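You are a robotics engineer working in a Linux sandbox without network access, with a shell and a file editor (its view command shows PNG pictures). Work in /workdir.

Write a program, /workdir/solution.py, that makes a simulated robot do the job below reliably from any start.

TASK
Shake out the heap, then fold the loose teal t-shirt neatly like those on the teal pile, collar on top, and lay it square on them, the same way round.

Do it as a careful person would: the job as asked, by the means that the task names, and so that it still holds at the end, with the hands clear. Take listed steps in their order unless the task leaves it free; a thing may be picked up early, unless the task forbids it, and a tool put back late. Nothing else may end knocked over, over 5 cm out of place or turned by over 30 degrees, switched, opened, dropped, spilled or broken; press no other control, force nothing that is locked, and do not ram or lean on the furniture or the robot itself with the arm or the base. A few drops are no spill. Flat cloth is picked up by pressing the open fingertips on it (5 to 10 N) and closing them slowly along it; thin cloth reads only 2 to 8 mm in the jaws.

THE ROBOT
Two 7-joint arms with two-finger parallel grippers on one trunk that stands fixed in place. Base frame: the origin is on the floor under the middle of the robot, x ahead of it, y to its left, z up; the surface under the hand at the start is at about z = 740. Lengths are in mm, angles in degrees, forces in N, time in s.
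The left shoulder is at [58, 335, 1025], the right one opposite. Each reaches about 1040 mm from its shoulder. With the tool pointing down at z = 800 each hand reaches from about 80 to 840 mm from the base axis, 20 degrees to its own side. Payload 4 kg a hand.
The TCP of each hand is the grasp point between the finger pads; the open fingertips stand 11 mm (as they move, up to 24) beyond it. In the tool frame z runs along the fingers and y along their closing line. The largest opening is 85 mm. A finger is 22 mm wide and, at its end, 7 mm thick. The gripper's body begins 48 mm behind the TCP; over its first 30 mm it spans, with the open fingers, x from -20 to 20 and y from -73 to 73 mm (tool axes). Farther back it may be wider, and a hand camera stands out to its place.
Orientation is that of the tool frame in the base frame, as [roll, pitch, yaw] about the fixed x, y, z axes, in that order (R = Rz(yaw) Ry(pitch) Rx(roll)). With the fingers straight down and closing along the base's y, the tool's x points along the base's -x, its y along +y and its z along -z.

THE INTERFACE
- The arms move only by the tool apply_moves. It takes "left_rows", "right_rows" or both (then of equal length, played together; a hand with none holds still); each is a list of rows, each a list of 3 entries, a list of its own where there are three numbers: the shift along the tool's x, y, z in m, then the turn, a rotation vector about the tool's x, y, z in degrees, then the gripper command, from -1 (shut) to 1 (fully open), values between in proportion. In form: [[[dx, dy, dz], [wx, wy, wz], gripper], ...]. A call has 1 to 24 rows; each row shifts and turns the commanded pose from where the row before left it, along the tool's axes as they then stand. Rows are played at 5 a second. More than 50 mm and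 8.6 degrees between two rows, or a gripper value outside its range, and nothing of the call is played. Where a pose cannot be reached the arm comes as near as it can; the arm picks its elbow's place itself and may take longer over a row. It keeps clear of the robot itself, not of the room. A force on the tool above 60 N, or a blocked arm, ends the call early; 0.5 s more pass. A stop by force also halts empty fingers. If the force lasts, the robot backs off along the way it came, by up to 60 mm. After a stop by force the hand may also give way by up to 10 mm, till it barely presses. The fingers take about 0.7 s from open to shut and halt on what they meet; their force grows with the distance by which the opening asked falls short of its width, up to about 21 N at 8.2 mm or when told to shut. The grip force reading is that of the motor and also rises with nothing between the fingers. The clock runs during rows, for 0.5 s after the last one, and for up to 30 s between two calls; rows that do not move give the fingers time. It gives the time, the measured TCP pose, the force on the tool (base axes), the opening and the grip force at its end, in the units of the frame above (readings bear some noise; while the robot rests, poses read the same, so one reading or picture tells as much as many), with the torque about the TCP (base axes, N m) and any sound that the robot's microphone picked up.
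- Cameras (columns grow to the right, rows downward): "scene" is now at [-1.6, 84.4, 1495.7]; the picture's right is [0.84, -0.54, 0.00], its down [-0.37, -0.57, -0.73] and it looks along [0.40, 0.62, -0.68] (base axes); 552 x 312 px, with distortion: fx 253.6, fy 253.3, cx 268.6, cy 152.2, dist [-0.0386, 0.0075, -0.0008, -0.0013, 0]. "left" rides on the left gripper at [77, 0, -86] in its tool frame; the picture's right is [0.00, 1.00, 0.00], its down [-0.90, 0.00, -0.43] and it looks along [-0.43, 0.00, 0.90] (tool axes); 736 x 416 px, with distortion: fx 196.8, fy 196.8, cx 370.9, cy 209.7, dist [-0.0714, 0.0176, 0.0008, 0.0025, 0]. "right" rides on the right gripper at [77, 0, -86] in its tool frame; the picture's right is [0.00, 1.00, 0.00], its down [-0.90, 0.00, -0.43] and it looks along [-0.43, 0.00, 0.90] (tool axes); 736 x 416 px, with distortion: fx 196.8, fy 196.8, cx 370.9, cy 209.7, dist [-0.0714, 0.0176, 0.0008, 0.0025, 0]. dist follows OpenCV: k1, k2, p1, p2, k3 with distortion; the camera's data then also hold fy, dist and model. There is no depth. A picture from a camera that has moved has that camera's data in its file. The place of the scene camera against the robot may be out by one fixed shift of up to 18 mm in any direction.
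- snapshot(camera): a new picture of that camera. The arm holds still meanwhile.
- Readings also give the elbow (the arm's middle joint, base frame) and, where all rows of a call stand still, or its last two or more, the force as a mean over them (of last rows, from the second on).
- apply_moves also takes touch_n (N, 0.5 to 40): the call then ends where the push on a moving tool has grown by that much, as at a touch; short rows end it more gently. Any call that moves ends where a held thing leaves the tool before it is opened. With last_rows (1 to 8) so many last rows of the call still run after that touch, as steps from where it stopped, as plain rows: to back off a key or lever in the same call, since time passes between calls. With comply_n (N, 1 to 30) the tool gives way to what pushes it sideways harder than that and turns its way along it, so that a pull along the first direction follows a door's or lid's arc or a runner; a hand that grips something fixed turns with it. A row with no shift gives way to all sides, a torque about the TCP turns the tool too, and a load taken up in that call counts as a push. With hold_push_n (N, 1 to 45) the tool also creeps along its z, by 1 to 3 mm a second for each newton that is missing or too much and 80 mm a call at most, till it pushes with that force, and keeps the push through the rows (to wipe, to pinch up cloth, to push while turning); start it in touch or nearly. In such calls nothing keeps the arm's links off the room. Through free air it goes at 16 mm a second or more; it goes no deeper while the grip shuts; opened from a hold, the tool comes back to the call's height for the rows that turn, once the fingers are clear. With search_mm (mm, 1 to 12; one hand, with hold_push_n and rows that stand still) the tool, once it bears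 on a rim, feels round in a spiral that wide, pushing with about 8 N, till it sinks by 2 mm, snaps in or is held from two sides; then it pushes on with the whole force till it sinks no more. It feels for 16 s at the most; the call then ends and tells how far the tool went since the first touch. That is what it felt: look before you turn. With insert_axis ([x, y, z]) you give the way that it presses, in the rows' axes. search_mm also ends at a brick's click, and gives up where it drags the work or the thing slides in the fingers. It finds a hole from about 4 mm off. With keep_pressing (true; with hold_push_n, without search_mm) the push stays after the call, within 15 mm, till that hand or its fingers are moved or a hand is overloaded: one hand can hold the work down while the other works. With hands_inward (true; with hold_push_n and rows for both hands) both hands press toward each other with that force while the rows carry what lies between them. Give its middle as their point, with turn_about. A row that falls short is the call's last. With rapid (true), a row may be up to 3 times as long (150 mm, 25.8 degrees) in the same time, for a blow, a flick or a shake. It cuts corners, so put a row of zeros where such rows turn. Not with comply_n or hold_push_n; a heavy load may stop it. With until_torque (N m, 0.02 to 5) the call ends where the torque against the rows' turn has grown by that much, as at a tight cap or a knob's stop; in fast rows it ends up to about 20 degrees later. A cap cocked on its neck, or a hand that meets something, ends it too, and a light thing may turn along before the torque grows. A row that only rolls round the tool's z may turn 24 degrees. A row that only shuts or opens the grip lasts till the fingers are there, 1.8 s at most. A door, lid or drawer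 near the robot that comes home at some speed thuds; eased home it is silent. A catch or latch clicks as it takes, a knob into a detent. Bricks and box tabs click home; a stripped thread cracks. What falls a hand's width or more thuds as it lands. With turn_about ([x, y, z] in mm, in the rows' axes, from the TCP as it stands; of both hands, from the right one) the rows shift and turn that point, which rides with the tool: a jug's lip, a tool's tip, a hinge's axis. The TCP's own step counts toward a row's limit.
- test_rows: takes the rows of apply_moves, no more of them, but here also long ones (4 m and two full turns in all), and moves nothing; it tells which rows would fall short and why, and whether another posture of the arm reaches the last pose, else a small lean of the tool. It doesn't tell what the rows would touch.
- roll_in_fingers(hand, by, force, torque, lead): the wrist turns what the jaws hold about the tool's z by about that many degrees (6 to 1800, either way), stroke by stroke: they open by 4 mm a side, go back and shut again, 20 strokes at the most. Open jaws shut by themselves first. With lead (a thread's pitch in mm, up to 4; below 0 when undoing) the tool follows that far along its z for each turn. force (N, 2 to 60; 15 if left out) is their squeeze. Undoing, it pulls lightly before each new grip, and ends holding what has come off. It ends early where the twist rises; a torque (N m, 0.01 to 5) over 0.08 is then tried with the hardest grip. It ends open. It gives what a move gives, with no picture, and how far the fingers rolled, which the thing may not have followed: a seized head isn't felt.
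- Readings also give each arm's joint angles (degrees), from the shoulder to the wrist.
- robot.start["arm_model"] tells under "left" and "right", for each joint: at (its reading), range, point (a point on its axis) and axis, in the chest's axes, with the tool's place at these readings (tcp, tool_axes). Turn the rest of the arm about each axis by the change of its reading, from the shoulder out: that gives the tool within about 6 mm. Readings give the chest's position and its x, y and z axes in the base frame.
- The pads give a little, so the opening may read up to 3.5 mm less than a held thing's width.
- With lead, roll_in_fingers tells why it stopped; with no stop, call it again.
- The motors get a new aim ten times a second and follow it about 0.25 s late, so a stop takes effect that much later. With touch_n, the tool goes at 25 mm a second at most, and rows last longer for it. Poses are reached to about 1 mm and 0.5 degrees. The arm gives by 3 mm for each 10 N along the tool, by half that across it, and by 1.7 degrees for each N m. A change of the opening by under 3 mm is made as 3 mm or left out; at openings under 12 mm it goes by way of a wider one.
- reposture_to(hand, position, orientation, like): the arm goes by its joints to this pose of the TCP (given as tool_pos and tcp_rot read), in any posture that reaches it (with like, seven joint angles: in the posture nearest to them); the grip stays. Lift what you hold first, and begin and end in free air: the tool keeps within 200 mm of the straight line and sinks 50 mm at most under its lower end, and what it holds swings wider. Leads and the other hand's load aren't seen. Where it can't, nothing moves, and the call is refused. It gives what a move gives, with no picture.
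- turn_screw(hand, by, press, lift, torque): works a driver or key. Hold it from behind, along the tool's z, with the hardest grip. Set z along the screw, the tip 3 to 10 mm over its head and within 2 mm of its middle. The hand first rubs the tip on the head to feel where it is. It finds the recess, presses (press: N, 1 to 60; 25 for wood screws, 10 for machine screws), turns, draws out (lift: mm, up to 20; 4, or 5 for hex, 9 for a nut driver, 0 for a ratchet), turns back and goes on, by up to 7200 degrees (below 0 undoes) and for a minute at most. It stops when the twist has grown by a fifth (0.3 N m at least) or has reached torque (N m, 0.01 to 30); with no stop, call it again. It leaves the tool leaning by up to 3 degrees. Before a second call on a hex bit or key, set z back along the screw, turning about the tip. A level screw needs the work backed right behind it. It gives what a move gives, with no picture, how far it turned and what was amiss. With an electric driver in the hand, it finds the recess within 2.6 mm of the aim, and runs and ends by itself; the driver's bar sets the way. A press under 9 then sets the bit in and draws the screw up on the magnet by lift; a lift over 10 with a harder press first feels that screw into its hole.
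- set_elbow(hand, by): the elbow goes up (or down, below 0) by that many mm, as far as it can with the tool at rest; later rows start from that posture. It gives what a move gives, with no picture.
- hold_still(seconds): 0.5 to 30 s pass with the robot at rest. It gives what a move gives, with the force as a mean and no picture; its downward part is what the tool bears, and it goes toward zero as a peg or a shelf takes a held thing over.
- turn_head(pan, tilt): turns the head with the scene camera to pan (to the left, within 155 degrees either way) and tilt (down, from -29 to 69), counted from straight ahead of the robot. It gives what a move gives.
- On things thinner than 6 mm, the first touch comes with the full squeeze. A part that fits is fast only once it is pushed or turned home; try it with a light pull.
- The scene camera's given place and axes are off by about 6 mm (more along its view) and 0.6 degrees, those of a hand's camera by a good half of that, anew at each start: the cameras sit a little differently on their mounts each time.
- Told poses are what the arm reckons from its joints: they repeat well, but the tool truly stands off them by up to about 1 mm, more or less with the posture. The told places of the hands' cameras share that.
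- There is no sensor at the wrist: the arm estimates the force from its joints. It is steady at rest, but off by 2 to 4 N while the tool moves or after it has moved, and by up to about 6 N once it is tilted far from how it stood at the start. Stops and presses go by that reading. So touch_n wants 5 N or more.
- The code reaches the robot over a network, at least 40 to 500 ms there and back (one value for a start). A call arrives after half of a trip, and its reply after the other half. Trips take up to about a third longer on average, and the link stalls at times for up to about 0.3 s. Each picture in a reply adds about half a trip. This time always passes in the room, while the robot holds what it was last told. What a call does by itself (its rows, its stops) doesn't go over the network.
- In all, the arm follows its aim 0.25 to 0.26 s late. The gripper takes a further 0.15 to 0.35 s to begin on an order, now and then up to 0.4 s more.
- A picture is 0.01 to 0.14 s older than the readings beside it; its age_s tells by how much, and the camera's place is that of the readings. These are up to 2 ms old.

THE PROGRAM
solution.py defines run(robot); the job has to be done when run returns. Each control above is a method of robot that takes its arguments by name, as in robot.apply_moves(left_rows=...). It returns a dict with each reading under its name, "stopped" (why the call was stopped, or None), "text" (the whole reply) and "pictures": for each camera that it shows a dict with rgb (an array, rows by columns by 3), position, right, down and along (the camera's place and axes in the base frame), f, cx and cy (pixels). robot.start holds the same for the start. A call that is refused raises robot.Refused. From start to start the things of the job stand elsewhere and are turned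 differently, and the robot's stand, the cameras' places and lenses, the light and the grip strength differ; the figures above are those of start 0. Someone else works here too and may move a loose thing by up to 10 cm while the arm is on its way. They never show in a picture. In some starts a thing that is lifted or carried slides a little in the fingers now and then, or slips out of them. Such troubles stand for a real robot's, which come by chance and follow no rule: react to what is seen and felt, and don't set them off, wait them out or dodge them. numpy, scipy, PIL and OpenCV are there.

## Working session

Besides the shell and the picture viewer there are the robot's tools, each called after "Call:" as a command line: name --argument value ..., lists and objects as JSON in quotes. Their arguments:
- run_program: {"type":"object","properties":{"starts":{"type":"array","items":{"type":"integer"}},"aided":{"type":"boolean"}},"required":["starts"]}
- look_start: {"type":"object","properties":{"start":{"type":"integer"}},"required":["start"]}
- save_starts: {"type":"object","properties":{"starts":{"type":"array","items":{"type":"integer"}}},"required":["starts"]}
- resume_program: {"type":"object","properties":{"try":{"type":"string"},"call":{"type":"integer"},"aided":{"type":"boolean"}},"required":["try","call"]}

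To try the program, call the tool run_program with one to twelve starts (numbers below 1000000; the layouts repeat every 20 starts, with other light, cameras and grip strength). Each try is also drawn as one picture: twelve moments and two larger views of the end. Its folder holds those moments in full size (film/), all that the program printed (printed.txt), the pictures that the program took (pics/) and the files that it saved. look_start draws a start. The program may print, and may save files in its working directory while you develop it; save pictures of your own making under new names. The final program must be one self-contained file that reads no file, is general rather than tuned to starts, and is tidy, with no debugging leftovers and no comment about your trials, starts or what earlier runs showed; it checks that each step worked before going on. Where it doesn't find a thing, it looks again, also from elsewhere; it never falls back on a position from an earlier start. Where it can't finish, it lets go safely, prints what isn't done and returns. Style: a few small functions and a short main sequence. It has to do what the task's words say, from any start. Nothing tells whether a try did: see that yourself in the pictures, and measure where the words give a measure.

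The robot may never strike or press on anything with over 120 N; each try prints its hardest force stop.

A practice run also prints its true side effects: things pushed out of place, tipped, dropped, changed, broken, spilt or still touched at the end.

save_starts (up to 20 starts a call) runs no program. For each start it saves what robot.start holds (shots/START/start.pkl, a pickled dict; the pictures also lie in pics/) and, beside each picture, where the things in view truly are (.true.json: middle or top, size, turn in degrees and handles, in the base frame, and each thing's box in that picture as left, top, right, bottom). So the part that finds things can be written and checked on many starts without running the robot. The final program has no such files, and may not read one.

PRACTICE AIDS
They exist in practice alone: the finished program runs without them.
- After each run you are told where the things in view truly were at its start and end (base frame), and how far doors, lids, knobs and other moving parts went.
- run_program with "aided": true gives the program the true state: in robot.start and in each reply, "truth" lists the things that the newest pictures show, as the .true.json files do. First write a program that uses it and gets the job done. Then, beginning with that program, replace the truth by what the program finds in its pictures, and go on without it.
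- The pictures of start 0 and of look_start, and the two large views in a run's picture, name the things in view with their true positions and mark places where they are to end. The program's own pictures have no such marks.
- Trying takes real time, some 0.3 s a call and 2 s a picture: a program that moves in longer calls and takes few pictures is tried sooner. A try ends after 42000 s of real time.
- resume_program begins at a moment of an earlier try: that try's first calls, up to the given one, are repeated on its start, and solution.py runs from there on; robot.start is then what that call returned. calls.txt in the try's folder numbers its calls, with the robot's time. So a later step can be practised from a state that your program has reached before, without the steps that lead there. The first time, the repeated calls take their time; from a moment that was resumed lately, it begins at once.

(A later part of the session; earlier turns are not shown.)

```bash
cd /workdir/dev; cat sim.py kin.py ac.py tv.py strip.py e1.py
```

```text
"""Local stand-in robot with my own cloth. usage: sim.py prog.py START [out]"""
import sys, os, pickle, json, time, importlib.util
os.environ.setdefault('ZF', '5000'); os.environ.setdefault('OMP_NUM_THREADS', '1'); os.environ.setdefault('OPENBLAS_NUM_THREADS', '1')
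sys.path.insert(0, '/workdir/dev')
import numpy as np, cv2
from kin import Arm, Rot
from cloth import Cloth, raster, pad, f32, LAYERS
import geo
cv2.setNumThreads(1)
HANDS = ('left', 'right')
def tip(w): return 24 - 57.15 * (1 - np.sqrt(1 - ((w / 2 - 5) / 57.15) ** 2))
TEX = np.zeros((500, 500, 3), np.uint8); TEX[:] = (45, 120, 130); PLAIN = TEX.copy()
cv2.rectangle(TEX, (185, 232), (315, 258), (225, 222, 210), -1); cv2.fillPoly(TEX, [np.array([(235, 264), (265, 264), (250, 318)])], (225, 222, 210))
for r in (6, 20, 33, 46):
    for a in (0, 180): cv2.ellipse(TEX, (250, 325), (r, r), a, -40, 40, (215, 175, 60), 5)
FING = np.zeros((416, 736), np.uint8)
for pts in ([(291, 239), (304, 243), (303, 272), (284, 305), (320, 416), (125, 416), (195, 298), (255, 283)], [(437, 240), (449, 240), (485, 283), (545, 298), (618, 416), (420, 416), (455, 305), (437, 270)], [(300, 345), (440, 345), (440, 416), (300, 416)]): cv2.fillPoly(FING, [np.array(pts)], 1)
def segdist(a, b, c, d):
    t = np.linspace(0, 1, 9)[:, None]; return np.linalg.norm((a + (b - a) * t)[:, None] - (c + (d - c) * t)[None], axis=2).min()
class Refused(Exception): pass
def view(c, p, pile=None, noise=None):
    Hh, W = p["size"]; zb = np.full(Hh * W, 1e9, f32); oa = np.zeros((Hh * W, 4), f32); ob = oa.copy()
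    def draw(x, T, uv, face):
        n = np.cross(x[T[:, 1]] - x[T[:, 0]], x[T[:, 2]] - x[T[:, 0]]); N = np.zeros_like(x)
        for k in range(3): np.add.at(N, T[:, k], n * face[:, None])
        N /= np.linalg.norm(N, axis=1)[:, None] + 1e-9; z = (x - p['position']) @ p['along']
        q = geo.project(p, x); z[np.linalg.norm(x - p['position'], axis=1) > 3.5 * z] = 0
        front = np.einsum('ij,ij->i', n, p['position'] - x[T[:, 0]]) > 0
        for printed in (0, 1):
            t = np.ascontiguousarray(T[(front & (face > 0)) == printed]); raster(pad(np.c_[q, z]), pad(np.c_[uv, np.full(len(x), printed)]), pad(N), t, len(t), W, Hh, zb, oa, ob)
    g = np.stack(np.meshgrid(np.arange(0, W, 4.), np.arange(0, Hh, 4.)), -1); r = geo.rays(p, g.reshape(-1, 2)).reshape(*g.shape[:2], 3).astype(f32)
    mx, my = np.meshgrid(np.arange(W, dtype=f32) / 4, np.arange(Hh, dtype=f32) / 4); r = cv2.remap(r, mx, my, 1, borderMode=1)
    t = (740 - p['position'][2]) / np.minimum(r[..., 2], -1e-3); X = p['position'] + r * t[..., None]
    tab = (X[..., 0] > 265) & (X[..., 0] < 1065) & (X[..., 1] > -110) & (X[..., 1] < 1290)
    im = np.where(tab[..., None], [122, 118, 112], [50, 48, 50]).astype(f32)
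    draw(c.x[:, :3].astype(float), c.T, c.U, c.face)
    if pile is not None:
        (x0, y0), yaw = pile; a = np.array([np.cos(np.radians(yaw)), np.sin(np.radians(yaw))]); l = np.array([a[1], -a[0]])
        us, vs = np.r_[-107, np.linspace(-103, 103, 8), 107], np.r_[-122, np.linspace(-118, 118, 8), 122]; u, v = [k.ravel() for k in np.meshgrid(us, vs)]
        x = np.c_[[x0, y0] + u[:, None] * l + v[:, None] * a, np.where((abs(u) > 105) | (abs(v) > 120), 740, 779.)]; i = np.array([j * 10 + k for j in range(9) for k in range(9)])
        T = np.vstack([np.c_[i, i + 1, i + 11], np.c_[i, i + 11, i + 10]]); draw(x, T, np.c_[u, v + 352], np.ones(len(T), int))
    hit = (zb < 1e8); A = oa[hit]; iu, iv = np.clip(A[:, 0] + 250, 0, 499).astype(int), np.clip(A[:, 1], 0, 499).astype(int)
    col = np.where(A[:, 2:3] > .5, TEX[iv, iu], PLAIN[iv, iu]) * (.62 + .45 * np.abs(ob[hit, :3] @ [.45, .3, .84]))[:, None]
    im.reshape(-1, 3)[hit] = col
    d = np.minimum(zb.reshape(Hh, W), t); im *= np.clip(1 + (cv2.GaussianBlur(np.minimum(d, 2000).astype(f32), (0, 0), 2.5) - np.minimum(d, 2000)) * .05, .6, 1)[..., None]
    if noise is not None: im = cv2.GaussianBlur(im, (0, 0), .7) + noise.randn(Hh, W, 3) * 2.5
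    return np.clip(im, 0, 255).astype(np.uint8)
def cam(pos, at, size=(300, 400), f=330, up=(0, 0, 1)):
    a = np.subtract(at, pos) * 1.; a /= np.linalg.norm(a); r = np.cross(a, up); r /= np.linalg.norm(r)
    return dict(position=np.array(pos, float), along=a, right=r, down=np.cross(a, r), f=f, fy=f, cx=size[1] / 2, cy=size[0] / 2, dist=np.zeros(5), size=size)
class Sim:
    Refused = Refused
    def __init__(s, n, heap=True, **kw):
        s.rs = np.random.RandomState(n); s.start = pickle.load(open(f'/workdir/shots/{n % 20}/start.pkl', 'rb')); s.n = n
        th = json.load(open(f'/workdir/shots/{n % 20}/pics/000_scene.true.json'))['things'] + json.load(open(f'/workdir/shots/{n % 20}/pics/000_left.true.json'))['things']
        top = max([t for t in th if t['name'].startswith('folded')] or [dict(centre=[470, 800, 771], yaw=-90 + 5 * (n % 7 - 3))], key=lambda t: t['centre'][2]); s.pile = np.array(top['centre'][:2], float), top['yaw'] + 90
        s.c = c = Cloth(**kw); c.pile(*s.pile); s.t = 0; s.calls = 0; s.awake = 0; s.film = []; s.warned = {}; s.quiet = 0; s.filmdt = float(os.environ.get('FILM', 0)); s.lastfilm = 0
        s.arm = {h: Arm(h, s.start[h + '_joint angles']) for h in HANDS}; s.w = {h: 85. for h in HANDS}; s.held = {h: None for h in HANDS}; s.F = {h: np.zeros(3) for h in HANDS}
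        s.pose = {h: s.arm[h].fk(s.arm[h].q)[:2] for h in HANDS}; s.head = s.start['head pan, tilt']; s.pics = s.start['pictures']
        s.err = {k: (s.rs.randn(3) * m, Rot.from_rotvec(s.rs.randn(3) * a, degrees=True)) for k, m, a in (('left', 2, .2), ('right', 2, .2), ('scene', 8, .35))}
        if os.environ.get('FLAT'): k = 1 - 2 * (n % 2); c.flat((520, 183 - 240 * k), 90 * k + s.rs.randn() * 2, -1)
        elif heap: s.heap([t for t in th if t['name'] == 'teal t-shirt'][0]['centre'])
        s.start['pictures'] = {k: s.picture(k) for k in s.pics}
    def heap(s, at):
        c = s.c; f = f'/tmp/heap{LAYERS}_{s.n}.npy'
        if os.path.exists(f): c.x[:] = np.load(f); return
        rs = np.random.RandomState(s.n); c.flat((300, 200), 0, rs.choice([-1, 1])); i = np.where(np.linalg.norm(c.U - c.U[rs.randint(c.n)], axis=1) < 18)[0]; c.w[i] = 0
        for to, n in [((*at[:2], 1350), 80)] + [((at[0] + rs.randn() * 35, at[1] + rs.randn() * 35, z), 22) for z in (1250, 1150, 1050, 950, 870, 810)]:
            a = c.x[i].copy(); d = np.r_[to, 0] - a.mean(0)
            for k in range(n): c.goal[i] = a + d * (k + 1) / n; c.step()
        c.w[:] = 1
        for k in range(40): c.step()
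        c.x[:, :2] += np.array(at[:2]) - c.x[:, :2].mean(0); c.v[:] = 0; np.save(f, c.x)
    def warn(s, kind, *a):
        if s.t - s.warned.get(kind, -9) > 6: print('  !!', kind, 't %.0f call %d' % (s.t, s.calls), *a)
        s.warned[kind] = s.t
    def grip(s, h, w):
        c = s.c; p, R = s.pose[h]; g = s.held[h]
        if g is None and w < s.w[h] and w < 62:
            w0 = s.w[h]; q = (c.x[:, :3] - p) @ R; i = np.where((abs(q[:, 0]) < 13) & (abs(q[:, 1]) < w0 / 2 + 5) & (q[:, 2] < tip(w0) + 4) & (q[:, 2] > -45) & (c.w > 0))[0]
            if len(i): s.held[h] = g = dict(i=i, q=q[i], w0=w0, ridge=abs(R[2, 2]) > .8, shut=False); c.w[i] = 0
        if g is not None:
            g['shut'] |= w < 3
            if w > s.w[h] and w > 12: c.w[g['i']] = 1; s.held[h] = None; s.quiet = 0
            else:
                q = g['q'].copy(); k = min(w / g['w0'], 1); y = q[:, 1].copy(); depth = np.maximum(tip(g['w0']) - q[:, 2], 0)
                if g['ridge']:
                    q[:, 1] = y * k + np.clip(y / 6, -1, 1) * (1 - k) * (1.2 + np.minimum(depth, 25) * .6); q[:, 2] += tip(w) - tip(g['w0']) - np.maximum(g['w0'] / 2 - abs(y), 0) * np.sqrt(1 - k * k) * .9
                else: m = y.mean(); q[:, 1] = m * k + (y - m) * (.6 + .4 * k)
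                x = p + q @ R.T; x[:, 2] = np.maximum(x[:, 2], 741); c.goal[g['i'], :3] = x
        s.w[h] = w
    def run(s, T, to={}, ws={}):
        n = max(1, round(T / .02)); a = dict(s.pose); w0 = dict(s.w); c = s.c; rv = {h: Rot.from_matrix(to[h][1] @ a[h][1].T).as_rotvec() for h in to}
        for k in range(n):
            f = (k + 1) / n
            for h in to: s.pose[h] = a[h][0] + (to[h][0] - a[h][0]) * f, Rot.from_rotvec(rv[h] * f).as_matrix() @ a[h][1]
            if 'left' in to: s.shove()
            for h in HANDS: s.grip(h, w0[h] + (ws.get(h, w0[h]) - w0[h]) * f)
            if any(s.held.values()): s.quiet = 0
            if s.quiet < 35:
                c.step(); s.awake += .02; s.quiet += 1 if np.percentile(np.abs(c.v).max(1), 99) < 25 else .3
                if s.filmdt and s.t > s.lastfilm + s.filmdt and s.t > float(os.environ.get('T0', 0)) and any(s.held.values()): s.lastfilm = s.t; s.shot(True)
            s.t += .02
    def shove(s):
        p, R = s.pose['left']; w = s.w['left']; xy, yaw = s.pile; M = Rot.from_euler('z', yaw, degrees=True).as_matrix()[:2, :2]
        tips = np.array([p + R @ [0, y, tip(w)] for y in (-w / 2 - 3.5, w / 2 + 3.5)]); q = (tips[:, :2] - xy) @ M; last = getattr(s, 'last', None); s.last = tips[:, :2].mean(0)
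        if tips[:, 2].max() > 775 or (abs(q[:, 0]) > 130).any() or (abs(q[:, 1]) > 118.5).all(): return
        sg = np.sign(q[:, 1].mean()); d = np.maximum(118.5 - abs(q[:, 1]), 0) * -sg
        if abs(d).max() > 15: return s.warn('pile hit', p.round())
        da = (d[1] - d[0]) / (q[1, 0] - q[0, 0]); m = tips[:, :2].mean(0); t = M @ [(s.last - last) @ M[:, 0], d.mean()]; A = Rot.from_euler('z', da).as_matrix()[:2, :2]
        c = s.c; on = (abs((c.x[:, :2] - xy) @ M) < 150).all(1); c.x[on, :2] = (c.x[on, :2] - m) @ A.T + m + t
        s.pile = A @ (xy - m) + m + t, yaw + np.degrees(da); c.pile(*s.pile)
    def shot(s, side=False):
        p = cam((1200, 0, 1150), (520, 220, 840), (230, 330), f=330) if side else cam((620, 380, 2200), (620, 380, 740), (230, 400), 460, (1, 0, 0))
        im = view(s.c, p, s.pile); cv2.putText(im, '%.0f' % s.t, (3, 14), 0, .5, (255, 255, 0))
        if side:
            for q, R in s.pose.values():
                a, b = geo.project(p, np.array([q + R[:, 2] * 20, q - R[:, 2] * 120])).astype(int); cv2.line(im, tuple(map(int, a)), tuple(map(int, b)), (255, 255, 255), 2)
        s.film.append(im)
    def low(s, h, p, R, w): return min((p + R @ [x, y, z])[2] for x in (-11, 11) for y, z in ((w / 2 + 7, tip(w)), (-w / 2 - 7, tip(w)), (65, -50), (-65, -50)))
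    def check(s):
        L = {}
        for h, a in s.arm.items():
            p, R, P, _ = a.fk(a.q); L[h] = [(P[1], P[3], 48), (P[3], P[5], 48), (P[5], p - R[:, 2] * 75, 46), (p - R[:, 2] * 60, p + R[:, 2] * 15, 25), (p + R @ [30, 0, -90], p + R @ [77, 0, -86], 25)]
            for u, v, r in L[h][1:]:
                for x in (u, v):
                    if x[0] > 740 - r and x[1] < -235 + r: s.warn('shelf', h, x.round())
                    if np.hypot(x[0] + 20, x[1]) < (150 if x[2] < 1200 else 90) + r and x[2] < 1600: s.warn('trunk', h, x.round())
                    if r > 25 and x[2] < 745 + r and x[0] > 265 - r: s.warn('table', h, x.round())
            if abs(a.q[5]) < 12 or a.q[1] < 3: s.warn('singular' + h, a.q.round())
        d, i, j = min((segdist(a, b, c, e) - r - q, i, j) for i, (a, b, r) in enumerate(L['left']) for j, (c, e, q) in enumerate(L['right']))
        if d < 15: s.warn('arms', round(d), i, j, s.pose['left'][0].round(), s.pose['right'][0].round())
    def read(s, stopped=None):
        s.calls += 1; r = {'time': round(s.t, 1), 'stopped': stopped, 'text': '', 'pictures': {}}
        for h, a in s.arm.items():
            p, R = s.pose[h]; g = s.held[h]; w = s.w[h]
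            if g is not None: w = max(w, min(1.2 + len(g['i']) * .5 / LAYERS, 14))
            r.update({h + '_tool_pos': p.round(1).tolist(), h + '_tcp_rot': Rot.from_matrix(R).as_euler('xyz', degrees=True).round(1).tolist(), h + '_wrist_force': (s.F[h] + s.rs.randn(3)).tolist(), h + '_grip_width': round(w, 1), h + '_joint angles': a.q.round(1).tolist()})
        return r
    def apply_moves(s, rapid=False, hold_push_n=None, touch_n=None, keep_pressing=False, **kw):
        rows = {h: kw.pop(h + '_rows') for h in HANDS if h + '_rows' in kw}; assert not kw, kw; n = len(next(iter(rows.values()))); k = 3 if rapid else 1
        if not 1 <= n <= 24 or any(len(v) != n for v in rows.values()) or (rapid and hold_push_n): raise Refused('rows')
        for v in rows.values():
            for d, w, g in v:
                json.dumps([d, w, g])
                if np.linalg.norm(d) > .05 * k or np.linalg.norm(w) > 8.6 * k or not -1 <= g <= 1: raise Refused('row %s %s %s' % (d, w, g))
        aim = {h: s.pose[h] for h in rows}; stopped = None; s.run(.1)
        for j in range(n):
            to = {}; ws = {}; T = .2
            for h in rows:
                d, w, g = rows[h][j]; p, R = aim[h]; p = p + R @ d * 1000; R = R @ Rot.from_rotvec(w, degrees=True).as_matrix(); a = s.arm[h]; q = a.q.copy(); ws[h] = (g + 1) * 42.5
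                e = 740.5 - s.low(h, p, R, ws[h]); s.F[h][2] = 0
                if hold_push_n:
                    if j == 0: T = max(T, abs(e) / 16 + .5); p = p + R[:, 2] * e / R[2, 2]; e = 0
                    s.F[h][2] = hold_push_n
                aim[h] = p, R
                if e > 0:
                    p = p + [0, 0, e]; s.F[h][2] = e * 3.3
                    if touch_n and e * 3.3 > touch_n: stopped = 'touch'; s.F[h][2] = touch_n
                    elif e > 9: s.warn('press', h, round(e))
                to[h] = a.ik(p, R); T = max(T, np.abs(a.q - q).max() / 65, abs(ws[h] - s.w[h]) / 120, np.linalg.norm(d) * 40 if touch_n else 0)
                if np.linalg.norm(to[h][0] - p) > 6: s.warn('short' + h, p.round(), np.linalg.norm(to[h][0] - p).round(), a.q.round())
            s.run(T, to, ws); s.check()
            if stopped: break
        s.run(.6); return s.read(stopped)
    def turn_head(s, pan, tilt): s.head = pan, tilt; s.run(1.5); return s.read()
    def hold_still(s, seconds): s.run(seconds + .2); return s.read()
    def picture(s, k):
        p = dict(s.pics[k]); p["size"] = p['rgb'].shape[:2]
        if k == 'scene':
            f = lambda a, b: Rot.from_euler('ZY', [a, b], degrees=True).as_matrix(); M = f(*s.head) @ f(*s.start['head pan, tilt']).T; o = o0 = np.array([-30, 40, 1470.])
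        else:
            M = s.pose[k][1] @ Rot.from_euler('xyz', s.start[k + '_tcp_rot'], degrees=True).as_matrix().T; o0 = np.array(s.start[k + '_tool_pos']); o = s.pose[k][0]
        p['position'] = o + M @ (p['position'] - o0); t = dict(p); t['position'] = p['position'] + s.err[k][0]
        for a in ('right', 'down', 'along'): p[a] = M @ p[a]; t[a] = s.err[k][1].apply(p[a])
        p['rgb'] = view(s.c, t, s.pile, s.rs)
        if k != 'scene': p['rgb'][FING > 0] = 150
        return p
    def snapshot(s, camera):
        s.run(.3); s.calls += 1
        if camera != 'scene' and not s.filmdt: s.shot()
        return {'pictures': {camera: s.picture(camera)}, 'stopped': None, 'text': '', 'truth': s.truth()}
    def truth(s):
        x = s.c.x[:, :3].astype(float); return [dict(name='teal t-shirt', own_corners=x[s.c.keys[:4]].round().tolist(), neck=x[s.c.keys[4]].round().tolist(), centre=x.mean(0).round().tolist(), lies_open=0)]
    def save(s, path, cols=6):
        F = s.film + [s.film[0] * 0] * (-len(s.film) % cols); cv2.imwrite(path, np.vstack([np.hstack(F[i:i + cols]) for i in range(0, len(F), cols)])[..., ::-1])
def load(path):
    sp = importlib.util.spec_from_file_location('prog', path); m = importlib.util.module_from_spec(sp); sp.loader.exec_module(m); return m
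if __name__ == '__main__':
    path = os.path.abspath(sys.argv[1])
    for n in map(int, sys.argv[2:]):
        os.makedirs(f'/tmp/sim/start{n}', exist_ok=True); os.chdir(f'/tmp/sim/start{n}'); t = time.time(); s = Sim(n)
        try: load(path).run(s)
        finally:
            s.shot(bool(s.filmdt)); s.save(f'/tmp/sim/{n}.jpg'); print('== start', n, 'sim %.0f awake %.0f real %.0f' % (s.t, s.awake, time.time() - t), flush=True)
import numpy as np, pickle
from scipy.spatial.transform import Rotation as Rot
M=pickle.load(open('/workdir/shots/0/start.pkl','rb'))['arm_model']
CH=np.array([0,0,1024.8])
def rodr(a,t):
    K=np.array([[0,-a[2],a[1]],[a[2],0,-a[0]],[-a[1],a[0],0]]); return np.eye(3)+np.sin(t)*K+(1-np.cos(t))*K@K
class Arm:
    def __init__(s,h,q=None):
        m=M[h]; s.h=h; s.at=np.array(m['at']); s.rng=np.array(m['range']); s.pt=np.array(m['point'])+CH
        s.ax=np.array(m['axis']); s.ax/=np.linalg.norm(s.ax,axis=1)[:,None]
        s.tcp=np.array(m['tcp'])+CH; s.R0=Rot.from_matrix(np.array(m['tool_axes']).T).as_matrix()
        s.q=np.array(q if q is not None else s.at,float)
    def fk(s,q):
        R=np.eye(3); t=np.zeros(3); P=[];A=[]
        for i in range(7):
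            P.append(R@s.pt[i]+t); A.append(R@s.ax[i])
            Ri=rodr(s.ax[i],np.radians(q[i]-s.at[i])); t=R@(s.pt[i]-Ri@s.pt[i])+t; R=R@Ri
        return R@s.tcp+t,R@s.R0,np.array(P),np.array(A)
    def ik(s,p,R,it=30):
        q=s.q.copy()
        for k in range(it):
            x,Q,P,A=s.fk(q)
            e=np.r_[(p-x)/300,Rot.from_matrix(R@Q.T).as_rotvec()]
            if np.abs(e).max()<1e-3 and k>1: break
            J=np.vstack([np.cross(A,x-P).T/300,A.T])
            mid=s.rng.mean(1); half=(s.rng[:,1]-s.rng[:,0])/2; u=(q-mid)/half
            g=-0.03*u**9
            Je=np.cross(A[:3],P[3]-P[:3])[:,2]/400; g[:3]+=0.01*Je
            w=np.ones(7)
            for _ in range(3):
                Jw=J*w; Ji=Jw.T@np.linalg.inv(Jw@Jw.T+2e-3*np.eye(6))
                dq=Ji@e+((np.eye(7)-Ji@Jw)@(g*w) if k<2 else 0)
                bad=((q>=s.rng[:,1]-1e-6)&(dq>0))|((q<=s.rng[:,0]+1e-6)&(dq<0))
                if not bad.any(): break
                w[bad]=0
            dq*=min(1,0.3/np.abs(dq).max()) if np.abs(dq).max()>0 else 0
            q=np.clip(q+np.degrees(dq),s.rng[:,0],s.rng[:,1])
        s.q=q; x,Q,P,A=s.fk(q); s.P=P
        return x,Q
    def go(s,p,R,n=20):
        x,Q,_,_=s.fk(s.q); Q=Rot.from_matrix(Q); worst=0
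        for f in np.arange(1,n+1)/n:
            t=x+(np.array(p)-x)*f; T=(Q*Rot.from_rotvec((Q.inv()*R).as_rotvec()*f)).as_matrix()
            y,Y=s.ik(t,T); worst=max(worst,np.linalg.norm(y-t))
        return round(worst,1), np.round(s.q).tolist(), np.round(s.P[3]).tolist(), np.round(s.P[5]).tolist()
DOWN = Rot.from_euler('xyz', [180, 0, 180], degrees=True)
def tool(yaw=0, lean=0, toward=0):
    a = np.radians(toward)
    return Rot.from_rotvec(np.radians(lean) * np.array([np.sin(a), -np.cos(a), 0])) * Rot.from_euler('z', yaw, degrees=True) * DOWN
import re,glob,numpy as np
from kin import Arm
A={h:Arm(h) for h in ('left','right')}
def segd(a,b,c,d):
    t=np.linspace(0,1,21)[:,None]; return np.linalg.norm((a+(b-a)*t)[:,None]-(c+(d-c)*t)[None],axis=2).min()
def caps(h,q):
    p,R,P,_=A[h].fk(np.array(q,float)); return [(P[1],P[3],'upper'),(P[3],P[5],'fore'),(P[5],p-R[:,2]*75,'hand'),(p-R[:,2]*60,p+R[:,2]*15,'fing'),(p+R@[30,0,-90],p+R@[77,0,-86],'cam')],P
def gap(ql,qr):
    L,Pl=caps('left',ql); R,Pr=caps('right',qr); return sorted((round(segd(a,b,c,d)),n,k) for a,b,n in L for c,d,k in R),Pl,Pr
if __name__=='__main__':
  import sys
  rows=[]
  for f in sorted(glob.glob('/workdir/runs/%s_start*/log.txt'%sys.argv[1])):
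    T=open(f).read().split('\n')
    for l,nx in zip(T,T[1:]):
        q=re.findall(r'\| [LR] (\S+ \S+ \S+) .*? q ((?:-?\d+ ){7})',l)
        if len(q)==2:
            g,Pl,Pr=gap(*[list(map(float,x[1].split())) for x in q]); rows.append((g[0][0],f.split('/')[-2][4:],l.split()[0],g[:2],'STOP' if 'meet' in nx else 'leant' if 'leant' in nx else '',q[0][0],q[1][0],Pl[3].round(),Pr[3].round()))
  seen=set()
  for r in sorted(rows,key=lambda r:r[0]):
    k=(r[1],r[0]//6,r[3][0][1:],r[4])
    if k in seen or (r[0]>165 and not r[4]): continue
    seen.add(k); print(*r[1:])
import sys,glob,re,json,cv2,numpy as np,importlib.util
sp=importlib.util.spec_from_file_location('m','/workdir/dev/main.py'); m=importlib.util.module_from_spec(sp); sp.loader.exec_module(m)
def load(f):
    p=json.load(open(f[:-4]+'.json')); p={k:(np.array(v) if isinstance(v,list) else v) for k,v in p.items()}; p['rgb']=cv2.imread(f)[...,::-1].copy(); return p
def lays(run,s):
    "pictures of the lay notes, in order, with truth"
    d=f'/workdir/runs/{run}_start{s}'; F=sorted(f for f in glob.glob(d+'/pics/*.png') if '/000_' not in f); k=-1; out=[]; n=0
    for l in open(d+'/log.txt'):
        if ' snap' in l: k+=1; t=l
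        if l.startswith('##') and not l.startswith('## hold'): n+=1; out.append((n,l.split()[1],F[k],t))
    return out
def crop(p,pose,z=5,k=1.,box=(-60,540,-330,330)):
    u,v=np.meshgrid(np.arange(box[2],box[3],k),np.arange(box[1],box[0],-k)); xy=m.placed(np.dstack([v,-u]),np.array(pose,float))
    import geo
    q=geo.project(p,np.c_[xy.reshape(-1,2),np.full(u.size,740.5+z)]).reshape(*u.shape,2).astype(np.float32)
    return cv2.remap(p['rgb'],q[...,0],q[...,1],cv2.INTER_CUBIC)
if __name__=='__main__':
    R=[]
    for a in sys.argv[2:]:
        s,n=map(int,a.split('.')); e=[x for x in lays(sys.argv[1],s) if x[0]==n][0]; p=load(e[2]); P=max(m.patches(p),key=lambda q:q.area); pose,_=m.fit(P,m.SHIRT)
        im=crop(p,pose); im=np.clip(im*(120/np.median(im)),0,255).astype(np.uint8)
        for g in range(0,501,100): im[540-g,::4]=255,255,0
        for g in range(-300,301,100): im[::4,330+g]=255,255,0
        cv2.polylines(im,[np.int32(np.c_[330-m.SHIRT[:,1],540-m.SHIRT[:,0]])],True,(255,60,60)); cv2.putText(im,a,(5,20),0,.6,(255,255,0)); R.append(im)
    R+=[R[0]*0]*(-len(R)%3); cv2.imwrite('/tmp/a.jpg',np.vstack([np.hstack(R[i:i+3]) for i in range(0,len(R),3)])[...,::-1])
import sys,glob,cv2,numpy as np
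# strip.py 'dirpattern%s' n.. [-a from] : rows of the v*.png notes
pat=sys.argv[1]; rows=[]; cols=8
for n in sys.argv[2:]:
    n,_,rng=n.partition(':'); L=[cv2.imread(f) for f in sorted(glob.glob(pat%n+'/v*.png'))]
    if rng: a,_,b=rng.partition(':'); L=L[int(a):int(b) if b else None]
    for i in range(0,len(L),cols): rows.append(np.hstack(L[i:i+cols]))
w=max(r.shape[1] for r in rows); im=np.vstack([np.pad(r,((0,0),(0,w-r.shape[1]),(0,0))) for r in rows]); k=min(1,1900/w,1500/im.shape[0])
cv2.imwrite('/tmp/a.jpg',cv2.resize(im,None,fx=k,fy=k,interpolation=3))
import sys,os
from sim import *
import main as M
from main import *
def area(s):
    im=np.zeros((500,500),np.uint8)
    for t in np.int32((s.c.x[s.c.T,:2]-(100,-300))/2*8): cv2.fillConvexPoly(im,t,1,8,3)
    return im.sum()*4/173000
def core(s):
    c=s.c; k=abs(c.U[:,0])<176; X=c.x[k,:2]-c.x[k,:2].mean(0); U=c.U[k]-c.U[k].mean(0); u,_,v=np.linalg.svd(U.T@X); e=norm(U@u@v-X,axis=1); return np.sqrt((e**2).mean())
def trial(n=3,span=0,rise=0,slant=10,S=(358,268),H=14,sp=60,shake=1,X=880,seed=0,dy=0,low=50,up=1):
    kw={k:v for k,v in locals().items() if v!=trial.__defaults__[trial.__code__.co_varnames.index(k)]}
    s=Sim(seed,heap=False); s.warn=lambda *a:0
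    s.c.flat((530,180-240),90,up); arms=Arms(s); pile=np.r_[s.pile[0],0]; o=[]; E=[]
    for k in range(n):
        patch=find_shirt(arms,pile); pose,_=fit(patch,SHIRT); side=1 if k%2 else -1
        edges=side_edges(patch,pose,side)[0][::-1]
        if S!=(358,268): q=placed((S[0],S[1]*side),pose); edges[0]=(patch.rim[norm(patch.rim-q,axis=1).argmin()],edges[0][1])
        edges[1]=(edges[1][0]+turned((H-14,0),pose[2]),edges[1][1])
        skew=(heading(edges[0][0]-edges[1][0])+90)%360-180
        pinch(arms,edges,(skew/2-175,skew/2-140)); left,right=arms.aim['left'][:2],arms.aim['right'][:2]
        p0=np.array([*(left+right)/2,(heading(left-right)+90)%360-180]); w0=norm(left-right); w=span or w0; yaw={h:arms.aim[h][3]-p0[2] for h in HANDS}
        def go(path,**o): arms.reach({h:[spot(h,placed((0,k*np.sqrt(w*w-r*r)/2),np.array([x,y,a])),z+k*r/2,yaw[h]+a) for x,y,a,z,w,r in path] for h,k in (('left',1),('right',-1))},**o)
        high=np.array([720,MIDDLE,0]); go([(*(p0+(high-p0)*f),30+480*f**.7,w0+(w-w0)*f,rise*f) for f in (.2,.45,.7,1)])
        if shake: go([(*(high+(x,0,0)),510+x/3,w,rise) for x in (-110,0,-110,0)],step=125)
        if k==0: o.append(view(s.c,cam((1500,190,1030),(720,190,1030),(200,200),250)))
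        y=MIDDLE-36; go([(X,y+dy,slant,470,w,rise),(X,y+dy,slant,460,w,rise),(455,y,slant,low,w,rise/4),(345,y,slant,12,w,0)],step=sp); let_go(arms,HANDS,(-1,0)); s.run(.5)
        im=view(s.c,cam((540,180,2000),(540,180,740),(200,200),400,(1,0,0))); E.append(core(s)); cv2.putText(im,'%.2f %.0f w%d'%(area(s),E[-1],w0),(3,14),0,.4,(255,255,0)); o.append(im)
    cv2.putText(o[0],' '.join('%s%s'%(k[:2],x) for k,x in kw.items()),(3,14),0,.38,(255,255,0)); print(kw,np.round(E),flush=True)
    return np.hstack(o)
if __name__=='__main__':
    cv2.imwrite('/tmp/b%s.jpg'%sys.argv[1],np.vstack([trial(**v) for v in eval(sys.argv[2])])[...,::-1])
```

```bash
cd /workdir/dev; sed -n 1,241p cloth.py | cut -c1-220 | head -120
```

```text
import numpy as np, cv2
from scipy.spatial import Delaunay
from jit import jit, V, F, I
f32 = np.float32
import os; LAYERS = int(os.environ.get('LAYERS', 2)); H = 3.6 / LAYERS; CELL = 22.0; ZF = float(os.environ.get('ZF', 850)); PUSH = float(os.environ.get('PUSH', .5)); NH = 8191; SOFT = float(os.environ.get('SOFT', 1.)); S
HALF = [(0, 0), (174, 0), (174, 288), (215, 280), (268, 358), (145, 432), (55, 472), (28, 462), (0, 459)]
SEAM = [0, 1, 1, 0, 1, 1, 0, 0]
def mesh(d=17., layers=2):
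    B = []; seam = []
    for k in range(8):
        a, b = np.array(HALF[k], float), np.array(HALF[k + 1], float); n = max(1, round(np.linalg.norm(b - a) / d))
        for i in range(n): B.append(a + (b - a) * i / n); seam.append(SEAM[k] or (i == 0 and k and SEAM[k - 1]))
    B.append(np.array(HALF[-1], float)); seam.append(0)
    B = np.array(B + [p * [-1, 1] for p in B[-2:0:-1]]); seam = np.array(seam + seam[-2:0:-1], bool)
    poly = B.astype(f32); ins = lambda p: cv2.pointPolygonTest(poly, (float(p[0]), float(p[1])), True)
    rs = np.random.RandomState(0)
    Q = np.array([(x + (j % 2) * d / 2, y) for j, y in enumerate(np.arange(d * .866, 480, d * .866)) for x in np.arange(-15, 16) * d])
    Q = Q[[ins(p) > d * .55 for p in Q]]; Q += rs.randn(*Q.shape) * 1.2
    U = np.vstack([B, Q]); seam = np.r_[seam, np.zeros(len(Q), bool)]; T = Delaunay(U).simplices
    e1, e2 = U[T[:, 1]] - U[T[:, 0]], U[T[:, 2]] - U[T[:, 0]]; ar = e1[:, 0] * e2[:, 1] - e1[:, 1] * e2[:, 0]
    T[ar < 0] = T[ar < 0][:, ::-1]; T = T[(abs(ar) > 20) & np.array([ins(U[t].mean(0)) > 0 for t in T])]
    if layers == 1: return U, np.zeros(len(U), int), T, np.ones(len(T), int)
    back = np.where(seam, np.arange(len(U)), len(U) + np.cumsum(~seam) - 1)
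    c = U[T].mean(1); TF = T[((c[:, 0] / 50) ** 2 + ((c[:, 1] - 474) / 50) ** 2 > 1)]; TB = back[T[~seam[T].all(1)]][:, ::-1]
    side = np.r_[np.where(seam, 0, 1), -np.ones((~seam).sum(), int)]; U = np.vstack([U, U[~seam]])
    T = np.vstack([TF, TB]); face = np.r_[np.ones(len(TF), int), -np.ones(len(TB), int)]
    used = np.unique(T); m = np.zeros(len(U), int); m[used] = np.arange(len(used))
    return U[used], side[used], m[T], face

@jit
def broad(x: V, E: I, ne: int, T: I, nt: int, n: int, rest: V, mid: V, rmid: V, key: I, head: I, order: I, out: I, mg: float, v: V, Td: float, EO: I, mark: I, push: V, stat: I):
    m = 0; stat[0] = 0
    for i in range(n):
        mark[i] -= 1; push[i] = 0.
    for mode in range(2):
        cnt = nt
        if mode == 1: cnt = ne
        for k in range(NH + 3): head[k] = 0
        for k in range(cnt):
            if mode == 0:
                p = (x[T[3 * k]] + x[T[3 * k + 1]] + x[T[3 * k + 2]]) / 3.; rmid[k] = (rest[T[3 * k]] + rest[T[3 * k + 1]] + rest[T[3 * k + 2]]) / 3.
            else:
                p = (x[E[2 * k]] + x[E[2 * k + 1]]) * .5; rmid[k] = (rest[E[2 * k]] + rest[E[2 * k + 1]]) * .5
            mid[k] = p; q = p / CELL + 200.
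            h = (int(q.x) * 929 + int(q.y) * 31 + int(q.z)) & NH; key[k] = h; head[h] += 1
        for k in range(NH + 2): head[k + 1] += head[k]
        for k in range(cnt):
            head[key[k]] -= 1; order[head[key[k]]] = k
        if mode == 0:
            cnt = n
            for i in range(ne):
                a = E[2 * i]; b = E[2 * i + 1]; p = (x[a] + x[b]) * .5; u = x[b] - x[a]
                q = p / CELL + 199.5; h0 = int(q.x) * 929 + int(q.y) * 31 + int(q.z)
                for dx in range(2):
                    for dy in range(2):
                        h = h0 + dx * 929 + dy * 31
                        for dz in range(2):
                            for o in range(head[(h + dz) & NH], head[((h + dz) & NH) + 1]):
                                k = order[o]; d = mid[k] - p
                                if dot(d, d) > 260.: continue
                                c = T[3 * k]; e = T[3 * k + 1]; g = T[3 * k + 2]
                                e1 = x[e] - x[c]; e2 = x[g] - x[c]; nn = cross(e1, e2); s = dot(nn, x[a] - x[c]); t = dot(nn, x[b] - x[c])
                                if s * t > -1.: continue
                                if a == c or a == e or a == g or b == c or b == e or b == g: continue
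                                fr = s / (s - t); d = x[a] + u * fr - x[c]; uu = dot(nn, nn)
                                s = dot(cross(d, e2), nn) / uu; t = dot(cross(e1, d), nn) / uu
                                if s < 0. or t < 0. or s + t > 1.: continue
                                stat[0] += 1; mark[a] = 2; mark[b] = 2; mark[c] = 2; mark[e] = 2; mark[g] = 2
                                nn = nn / sqrt(uu); G = nn * 0.
                                for j in range(2):
                                    if EO[2 * i + j] < 0: continue
                                    w = x[EO[2 * i + j]] - x[a]; M = cross(u, w); R = cross(nn, M); R = R / sqrt(dot(R, R) + 1e-6)
                                    if dot(R, cross(M, u)) < 0.: R = -R
                                    G += R - nn * (dot(u, R) / dot(u, nn))
                                G = G / sqrt(dot(G, G) + 1.)
                                push[a] += G * (1. - fr); push[b] += G * fr; push[c] -= G * (1. - s - t); push[e] -= G * s; push[g] -= G * t
        for i in range(cnt):
            if mode == 0:
                p = x[i]; r = rest[i]; lim = 300.; near = 330.
            else:
                p = mid[i]; r = rmid[i]; a = E[2 * i]; b = E[2 * i + 1]; lim = 340.; near = 480.
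            q = p / CELL + 200.; h0 = int(q.x) * 929 + int(q.y) * 31 + int(q.z)
            for dx in range(-1, 2):
                for dy in range(-1, 2):
                    for dz in range(-1, 2):
                        h = (h0 + dx * 929 + dy * 31 + dz) & NH
                        for o in range(head[h], head[h + 1]):
                            k = order[o]
                            if mode == 1 and k <= i: continue
                            d = mid[k] - p
                            if dot(d, d) > lim: continue
                            d = rmid[k] - r
                            if dot(d, d) < near or m > 399000: continue
                            if mode == 0:
                                a = T[3 * k]; b = T[3 * k + 1]; c = T[3 * k + 2]
                                if a == i or b == i or c == i: continue
                                nn = cross(x[b] - x[a], x[c] - x[a]); s = dot(nn, p - x[a])
                                t = mg * sqrt(dot(nn, nn)); uu = dot(nn, v[i] - (v[a] + v[b] + v[c]) / 3.) * Td
                                if min(s, s + uu) > t or max(s, s + uu) < -t: continue
                                if mark[i] > 0 and mark[a] > 0 and mark[b] > 0 and mark[c] > 0 and p.z > ZF: continue
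                                out[5 * m] = 0; out[5 * m + 1] = i; out[5 * m + 2] = a; out[5 * m + 3] = b; out[5 * m + 4] = c; m += 1
                            else:
                                c = E[2 * k]; e = E[2 * k + 1]
                                if a == c or a == e or b == c or b == e: continue
                                u = x[b] - x[a]; w = x[e] - x[c]; d = x[a] - x[c]
                                uu = dot(u, u); ww = dot(w, w); uw = dot(u, w); ud = dot(u, d); wd = dot(w, d)
                                s = min(max((uw * wd - ud * ww) / (uu * ww - uw * uw + 1.), 0.), 1.); t = min(max((uw * s + wd) / ww, 0.), 1.); s = min(max((uw * t - ud) / uu, 0.), 1.)
                                d = d + u * s - w * t
                                t = sqrt(dot(d, d) + 1e-9)
                                if t + min(dot(d, v[a] + v[b] - v[c] - v[e]) * .5 * Td / t, 0.) > mg: continue
                                if mark[a] > 0 and mark[b] > 0 and mark[c] > 0 and mark[e] > 0 and p.z > ZF: continue
                                out[5 * m] = 1; out[5 * m + 1] = a; out[5 * m + 2] = b; out[5 * m + 3] = c; out[5 * m + 4] = e; m += 1
    return m

@jit
def advance(x: V, v: V, xp: V, w: F, goal: V, n: int, E: I, L: F, ne: int, Bi: I, Bk: V, Ba: F, nb: int, pr: I, npr: int, ci: I, cw: V, cn: V, box: V, blocks: int, sub: int, dt: float, drag: float, mut: float, muc: float
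    total = blocks * sub; done = 0; m = 0
    for blk in range(blocks):
        m = 0
        for k in range(npr):
```

```bash
cd /workdir/dev; python strip.py ../runs/010_start%s 8 9 2 10; ls ../runs/010_start8 ../runs/010_start8/pics | head -80 | tr '\n' ' '; grep '##' ../runs/010_start8/log.txt | cut -c1-150
```

```text
../runs/010_start8: calls.txt film film.png log.txt pics printed.txt solution.py v01.png v02.png v03.png v04.png v05.png v06.png v07.png v08.png v09.png v10.png v11.png v12.png v13.png v14.png v15.png v16.png v17.png v18.png v19.png v20.png v21.png  ../runs/010_start8/pics: 000_left.json 000_left.png 000_right.json 000_right.png 000_scene.json 000_scene.png 003_left.json 003_left.png 006_left.json 006_left.png 017_left.json 017_left.png 030_left.json 030_left.png 043_left.json 043_left.png 056_left.json 056_left.png 069_left.json 069_left.png 082_left.json 082_left.png 095_left.json 095_left.png 107_left.json 107_left.png 119_left.json 119_left.png 131_left.json 131_left.png 142_left.json 142_left.png 154_left.json 154_left.png 161_scene.json 161_scene.png 164_left.json 164_left.png 171_scene.json 171_scene.png 174_left.json 174_left.png 179_left.json 179_left.png 182_scene.json 182_scene.png 185_left.json 185_left.png 187_left.json ## pile 516 827 -27  z=33.00
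## lay 698 320 108  score=0.21 out=10.00 short=222.96 area=33031.25 up=0.00
## hold heap  [] 
## lay 763 361 153  score=0.33 out=10.00 short=231.58 area=47293.75 up=0.00
## hold tip  ['568 268'] 
## lay 467 623 -72  score=0.32 out=9.99 short=273.06 area=52756.25 up=0.00
## hold ends  ['320 498', '702 202'] 
## lay 221 122 26  score=0.24 out=37.97 short=237.54 area=51850.00 up=0.00
## hold tip  ['292 -20'] 
## lay 759 574 -138  score=0.37 out=21.97 short=291.12 area=68850.00 up=0.00
## hold ends  ['310 502', '708 210'] 
## lay 356 453 -86  score=0.29 out=20.00 short=150.60 area=80031.25 up=0.00
## hold tip  ['320 -28'] 
## lay 508 558 -60  score=0.29 out=40.75 short=250.05 area=62706.25 up=0.00
## hold ends  ['340 505', '750 160'] 
## lay 230 392 -46  score=0.37 out=21.18 short=199.88 area=105862.50 up=0.00
## hold corner  ['315 432', '660 315'] 
## lay 484 434 -78  score=0.50 out=17.58 short=55.15 area=155093.75 up=1.00
## hold 1  ['310 356', '318 18'] 
## lay 513 479 -82  score=0.45 out=37.95 short=42.00 area=160762.50 up=1.00
## hold top  ['760 98', '382 38'] 
## lay 729 170 178  score=0.55 out=32.76 short=93.09 area=152500.00 up=0.00
## hold 1  ['709 1', '370 -70'] 
## lay 507 424 -84  score=0.54 out=36.76 short=76.39 area=156356.25 up=1.00
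## hold -1  ['674 429', '797 103'] 
## lay 502 421 -84  score=0.64 out=29.97 short=28.00 area=168143.75 up=0.00
## side 502 421 -84  score=0.00 out=10.79 short=150.00 z=5.00 x0=-4.72 x1=465.13 y0=-244.63 y1=109.97
## strip 509 438 -86  score=0.67 out=10.00 short=18.00 z=5.00 x0=8.29 x1=479.60 y0=-109.39 y1=107.66
## packet 525 83 -86  score=0.64 out=21.58 short=7.19 z=10.00 x0=-127.87 x1=123.44 y0=-109.08 y1=114.86
## home 511 828 -27  score=0.00 out=6.39 short=7.19 z=33.00 x0=-121.22 x1=112.10 y0=-105.20 y1=106.59
## work 435 404 3  score=0.00 out=6.39 short=7.19 z=33.00 x0=-121.61 x1=112.52 y0=-104.97 y1=105.15
## laid 435 404 3  score=0.00 out=26.36 short=10.39 z=45.00 x0=-113.89 x1=126.85 y0=-103.44 y1=117.84
## back 511 828 -27  score=0.00 out=27.18 short=14.79 z=45.00 x0=-121.94 x1=124.25 y0=-104.35 y1=129.12
```

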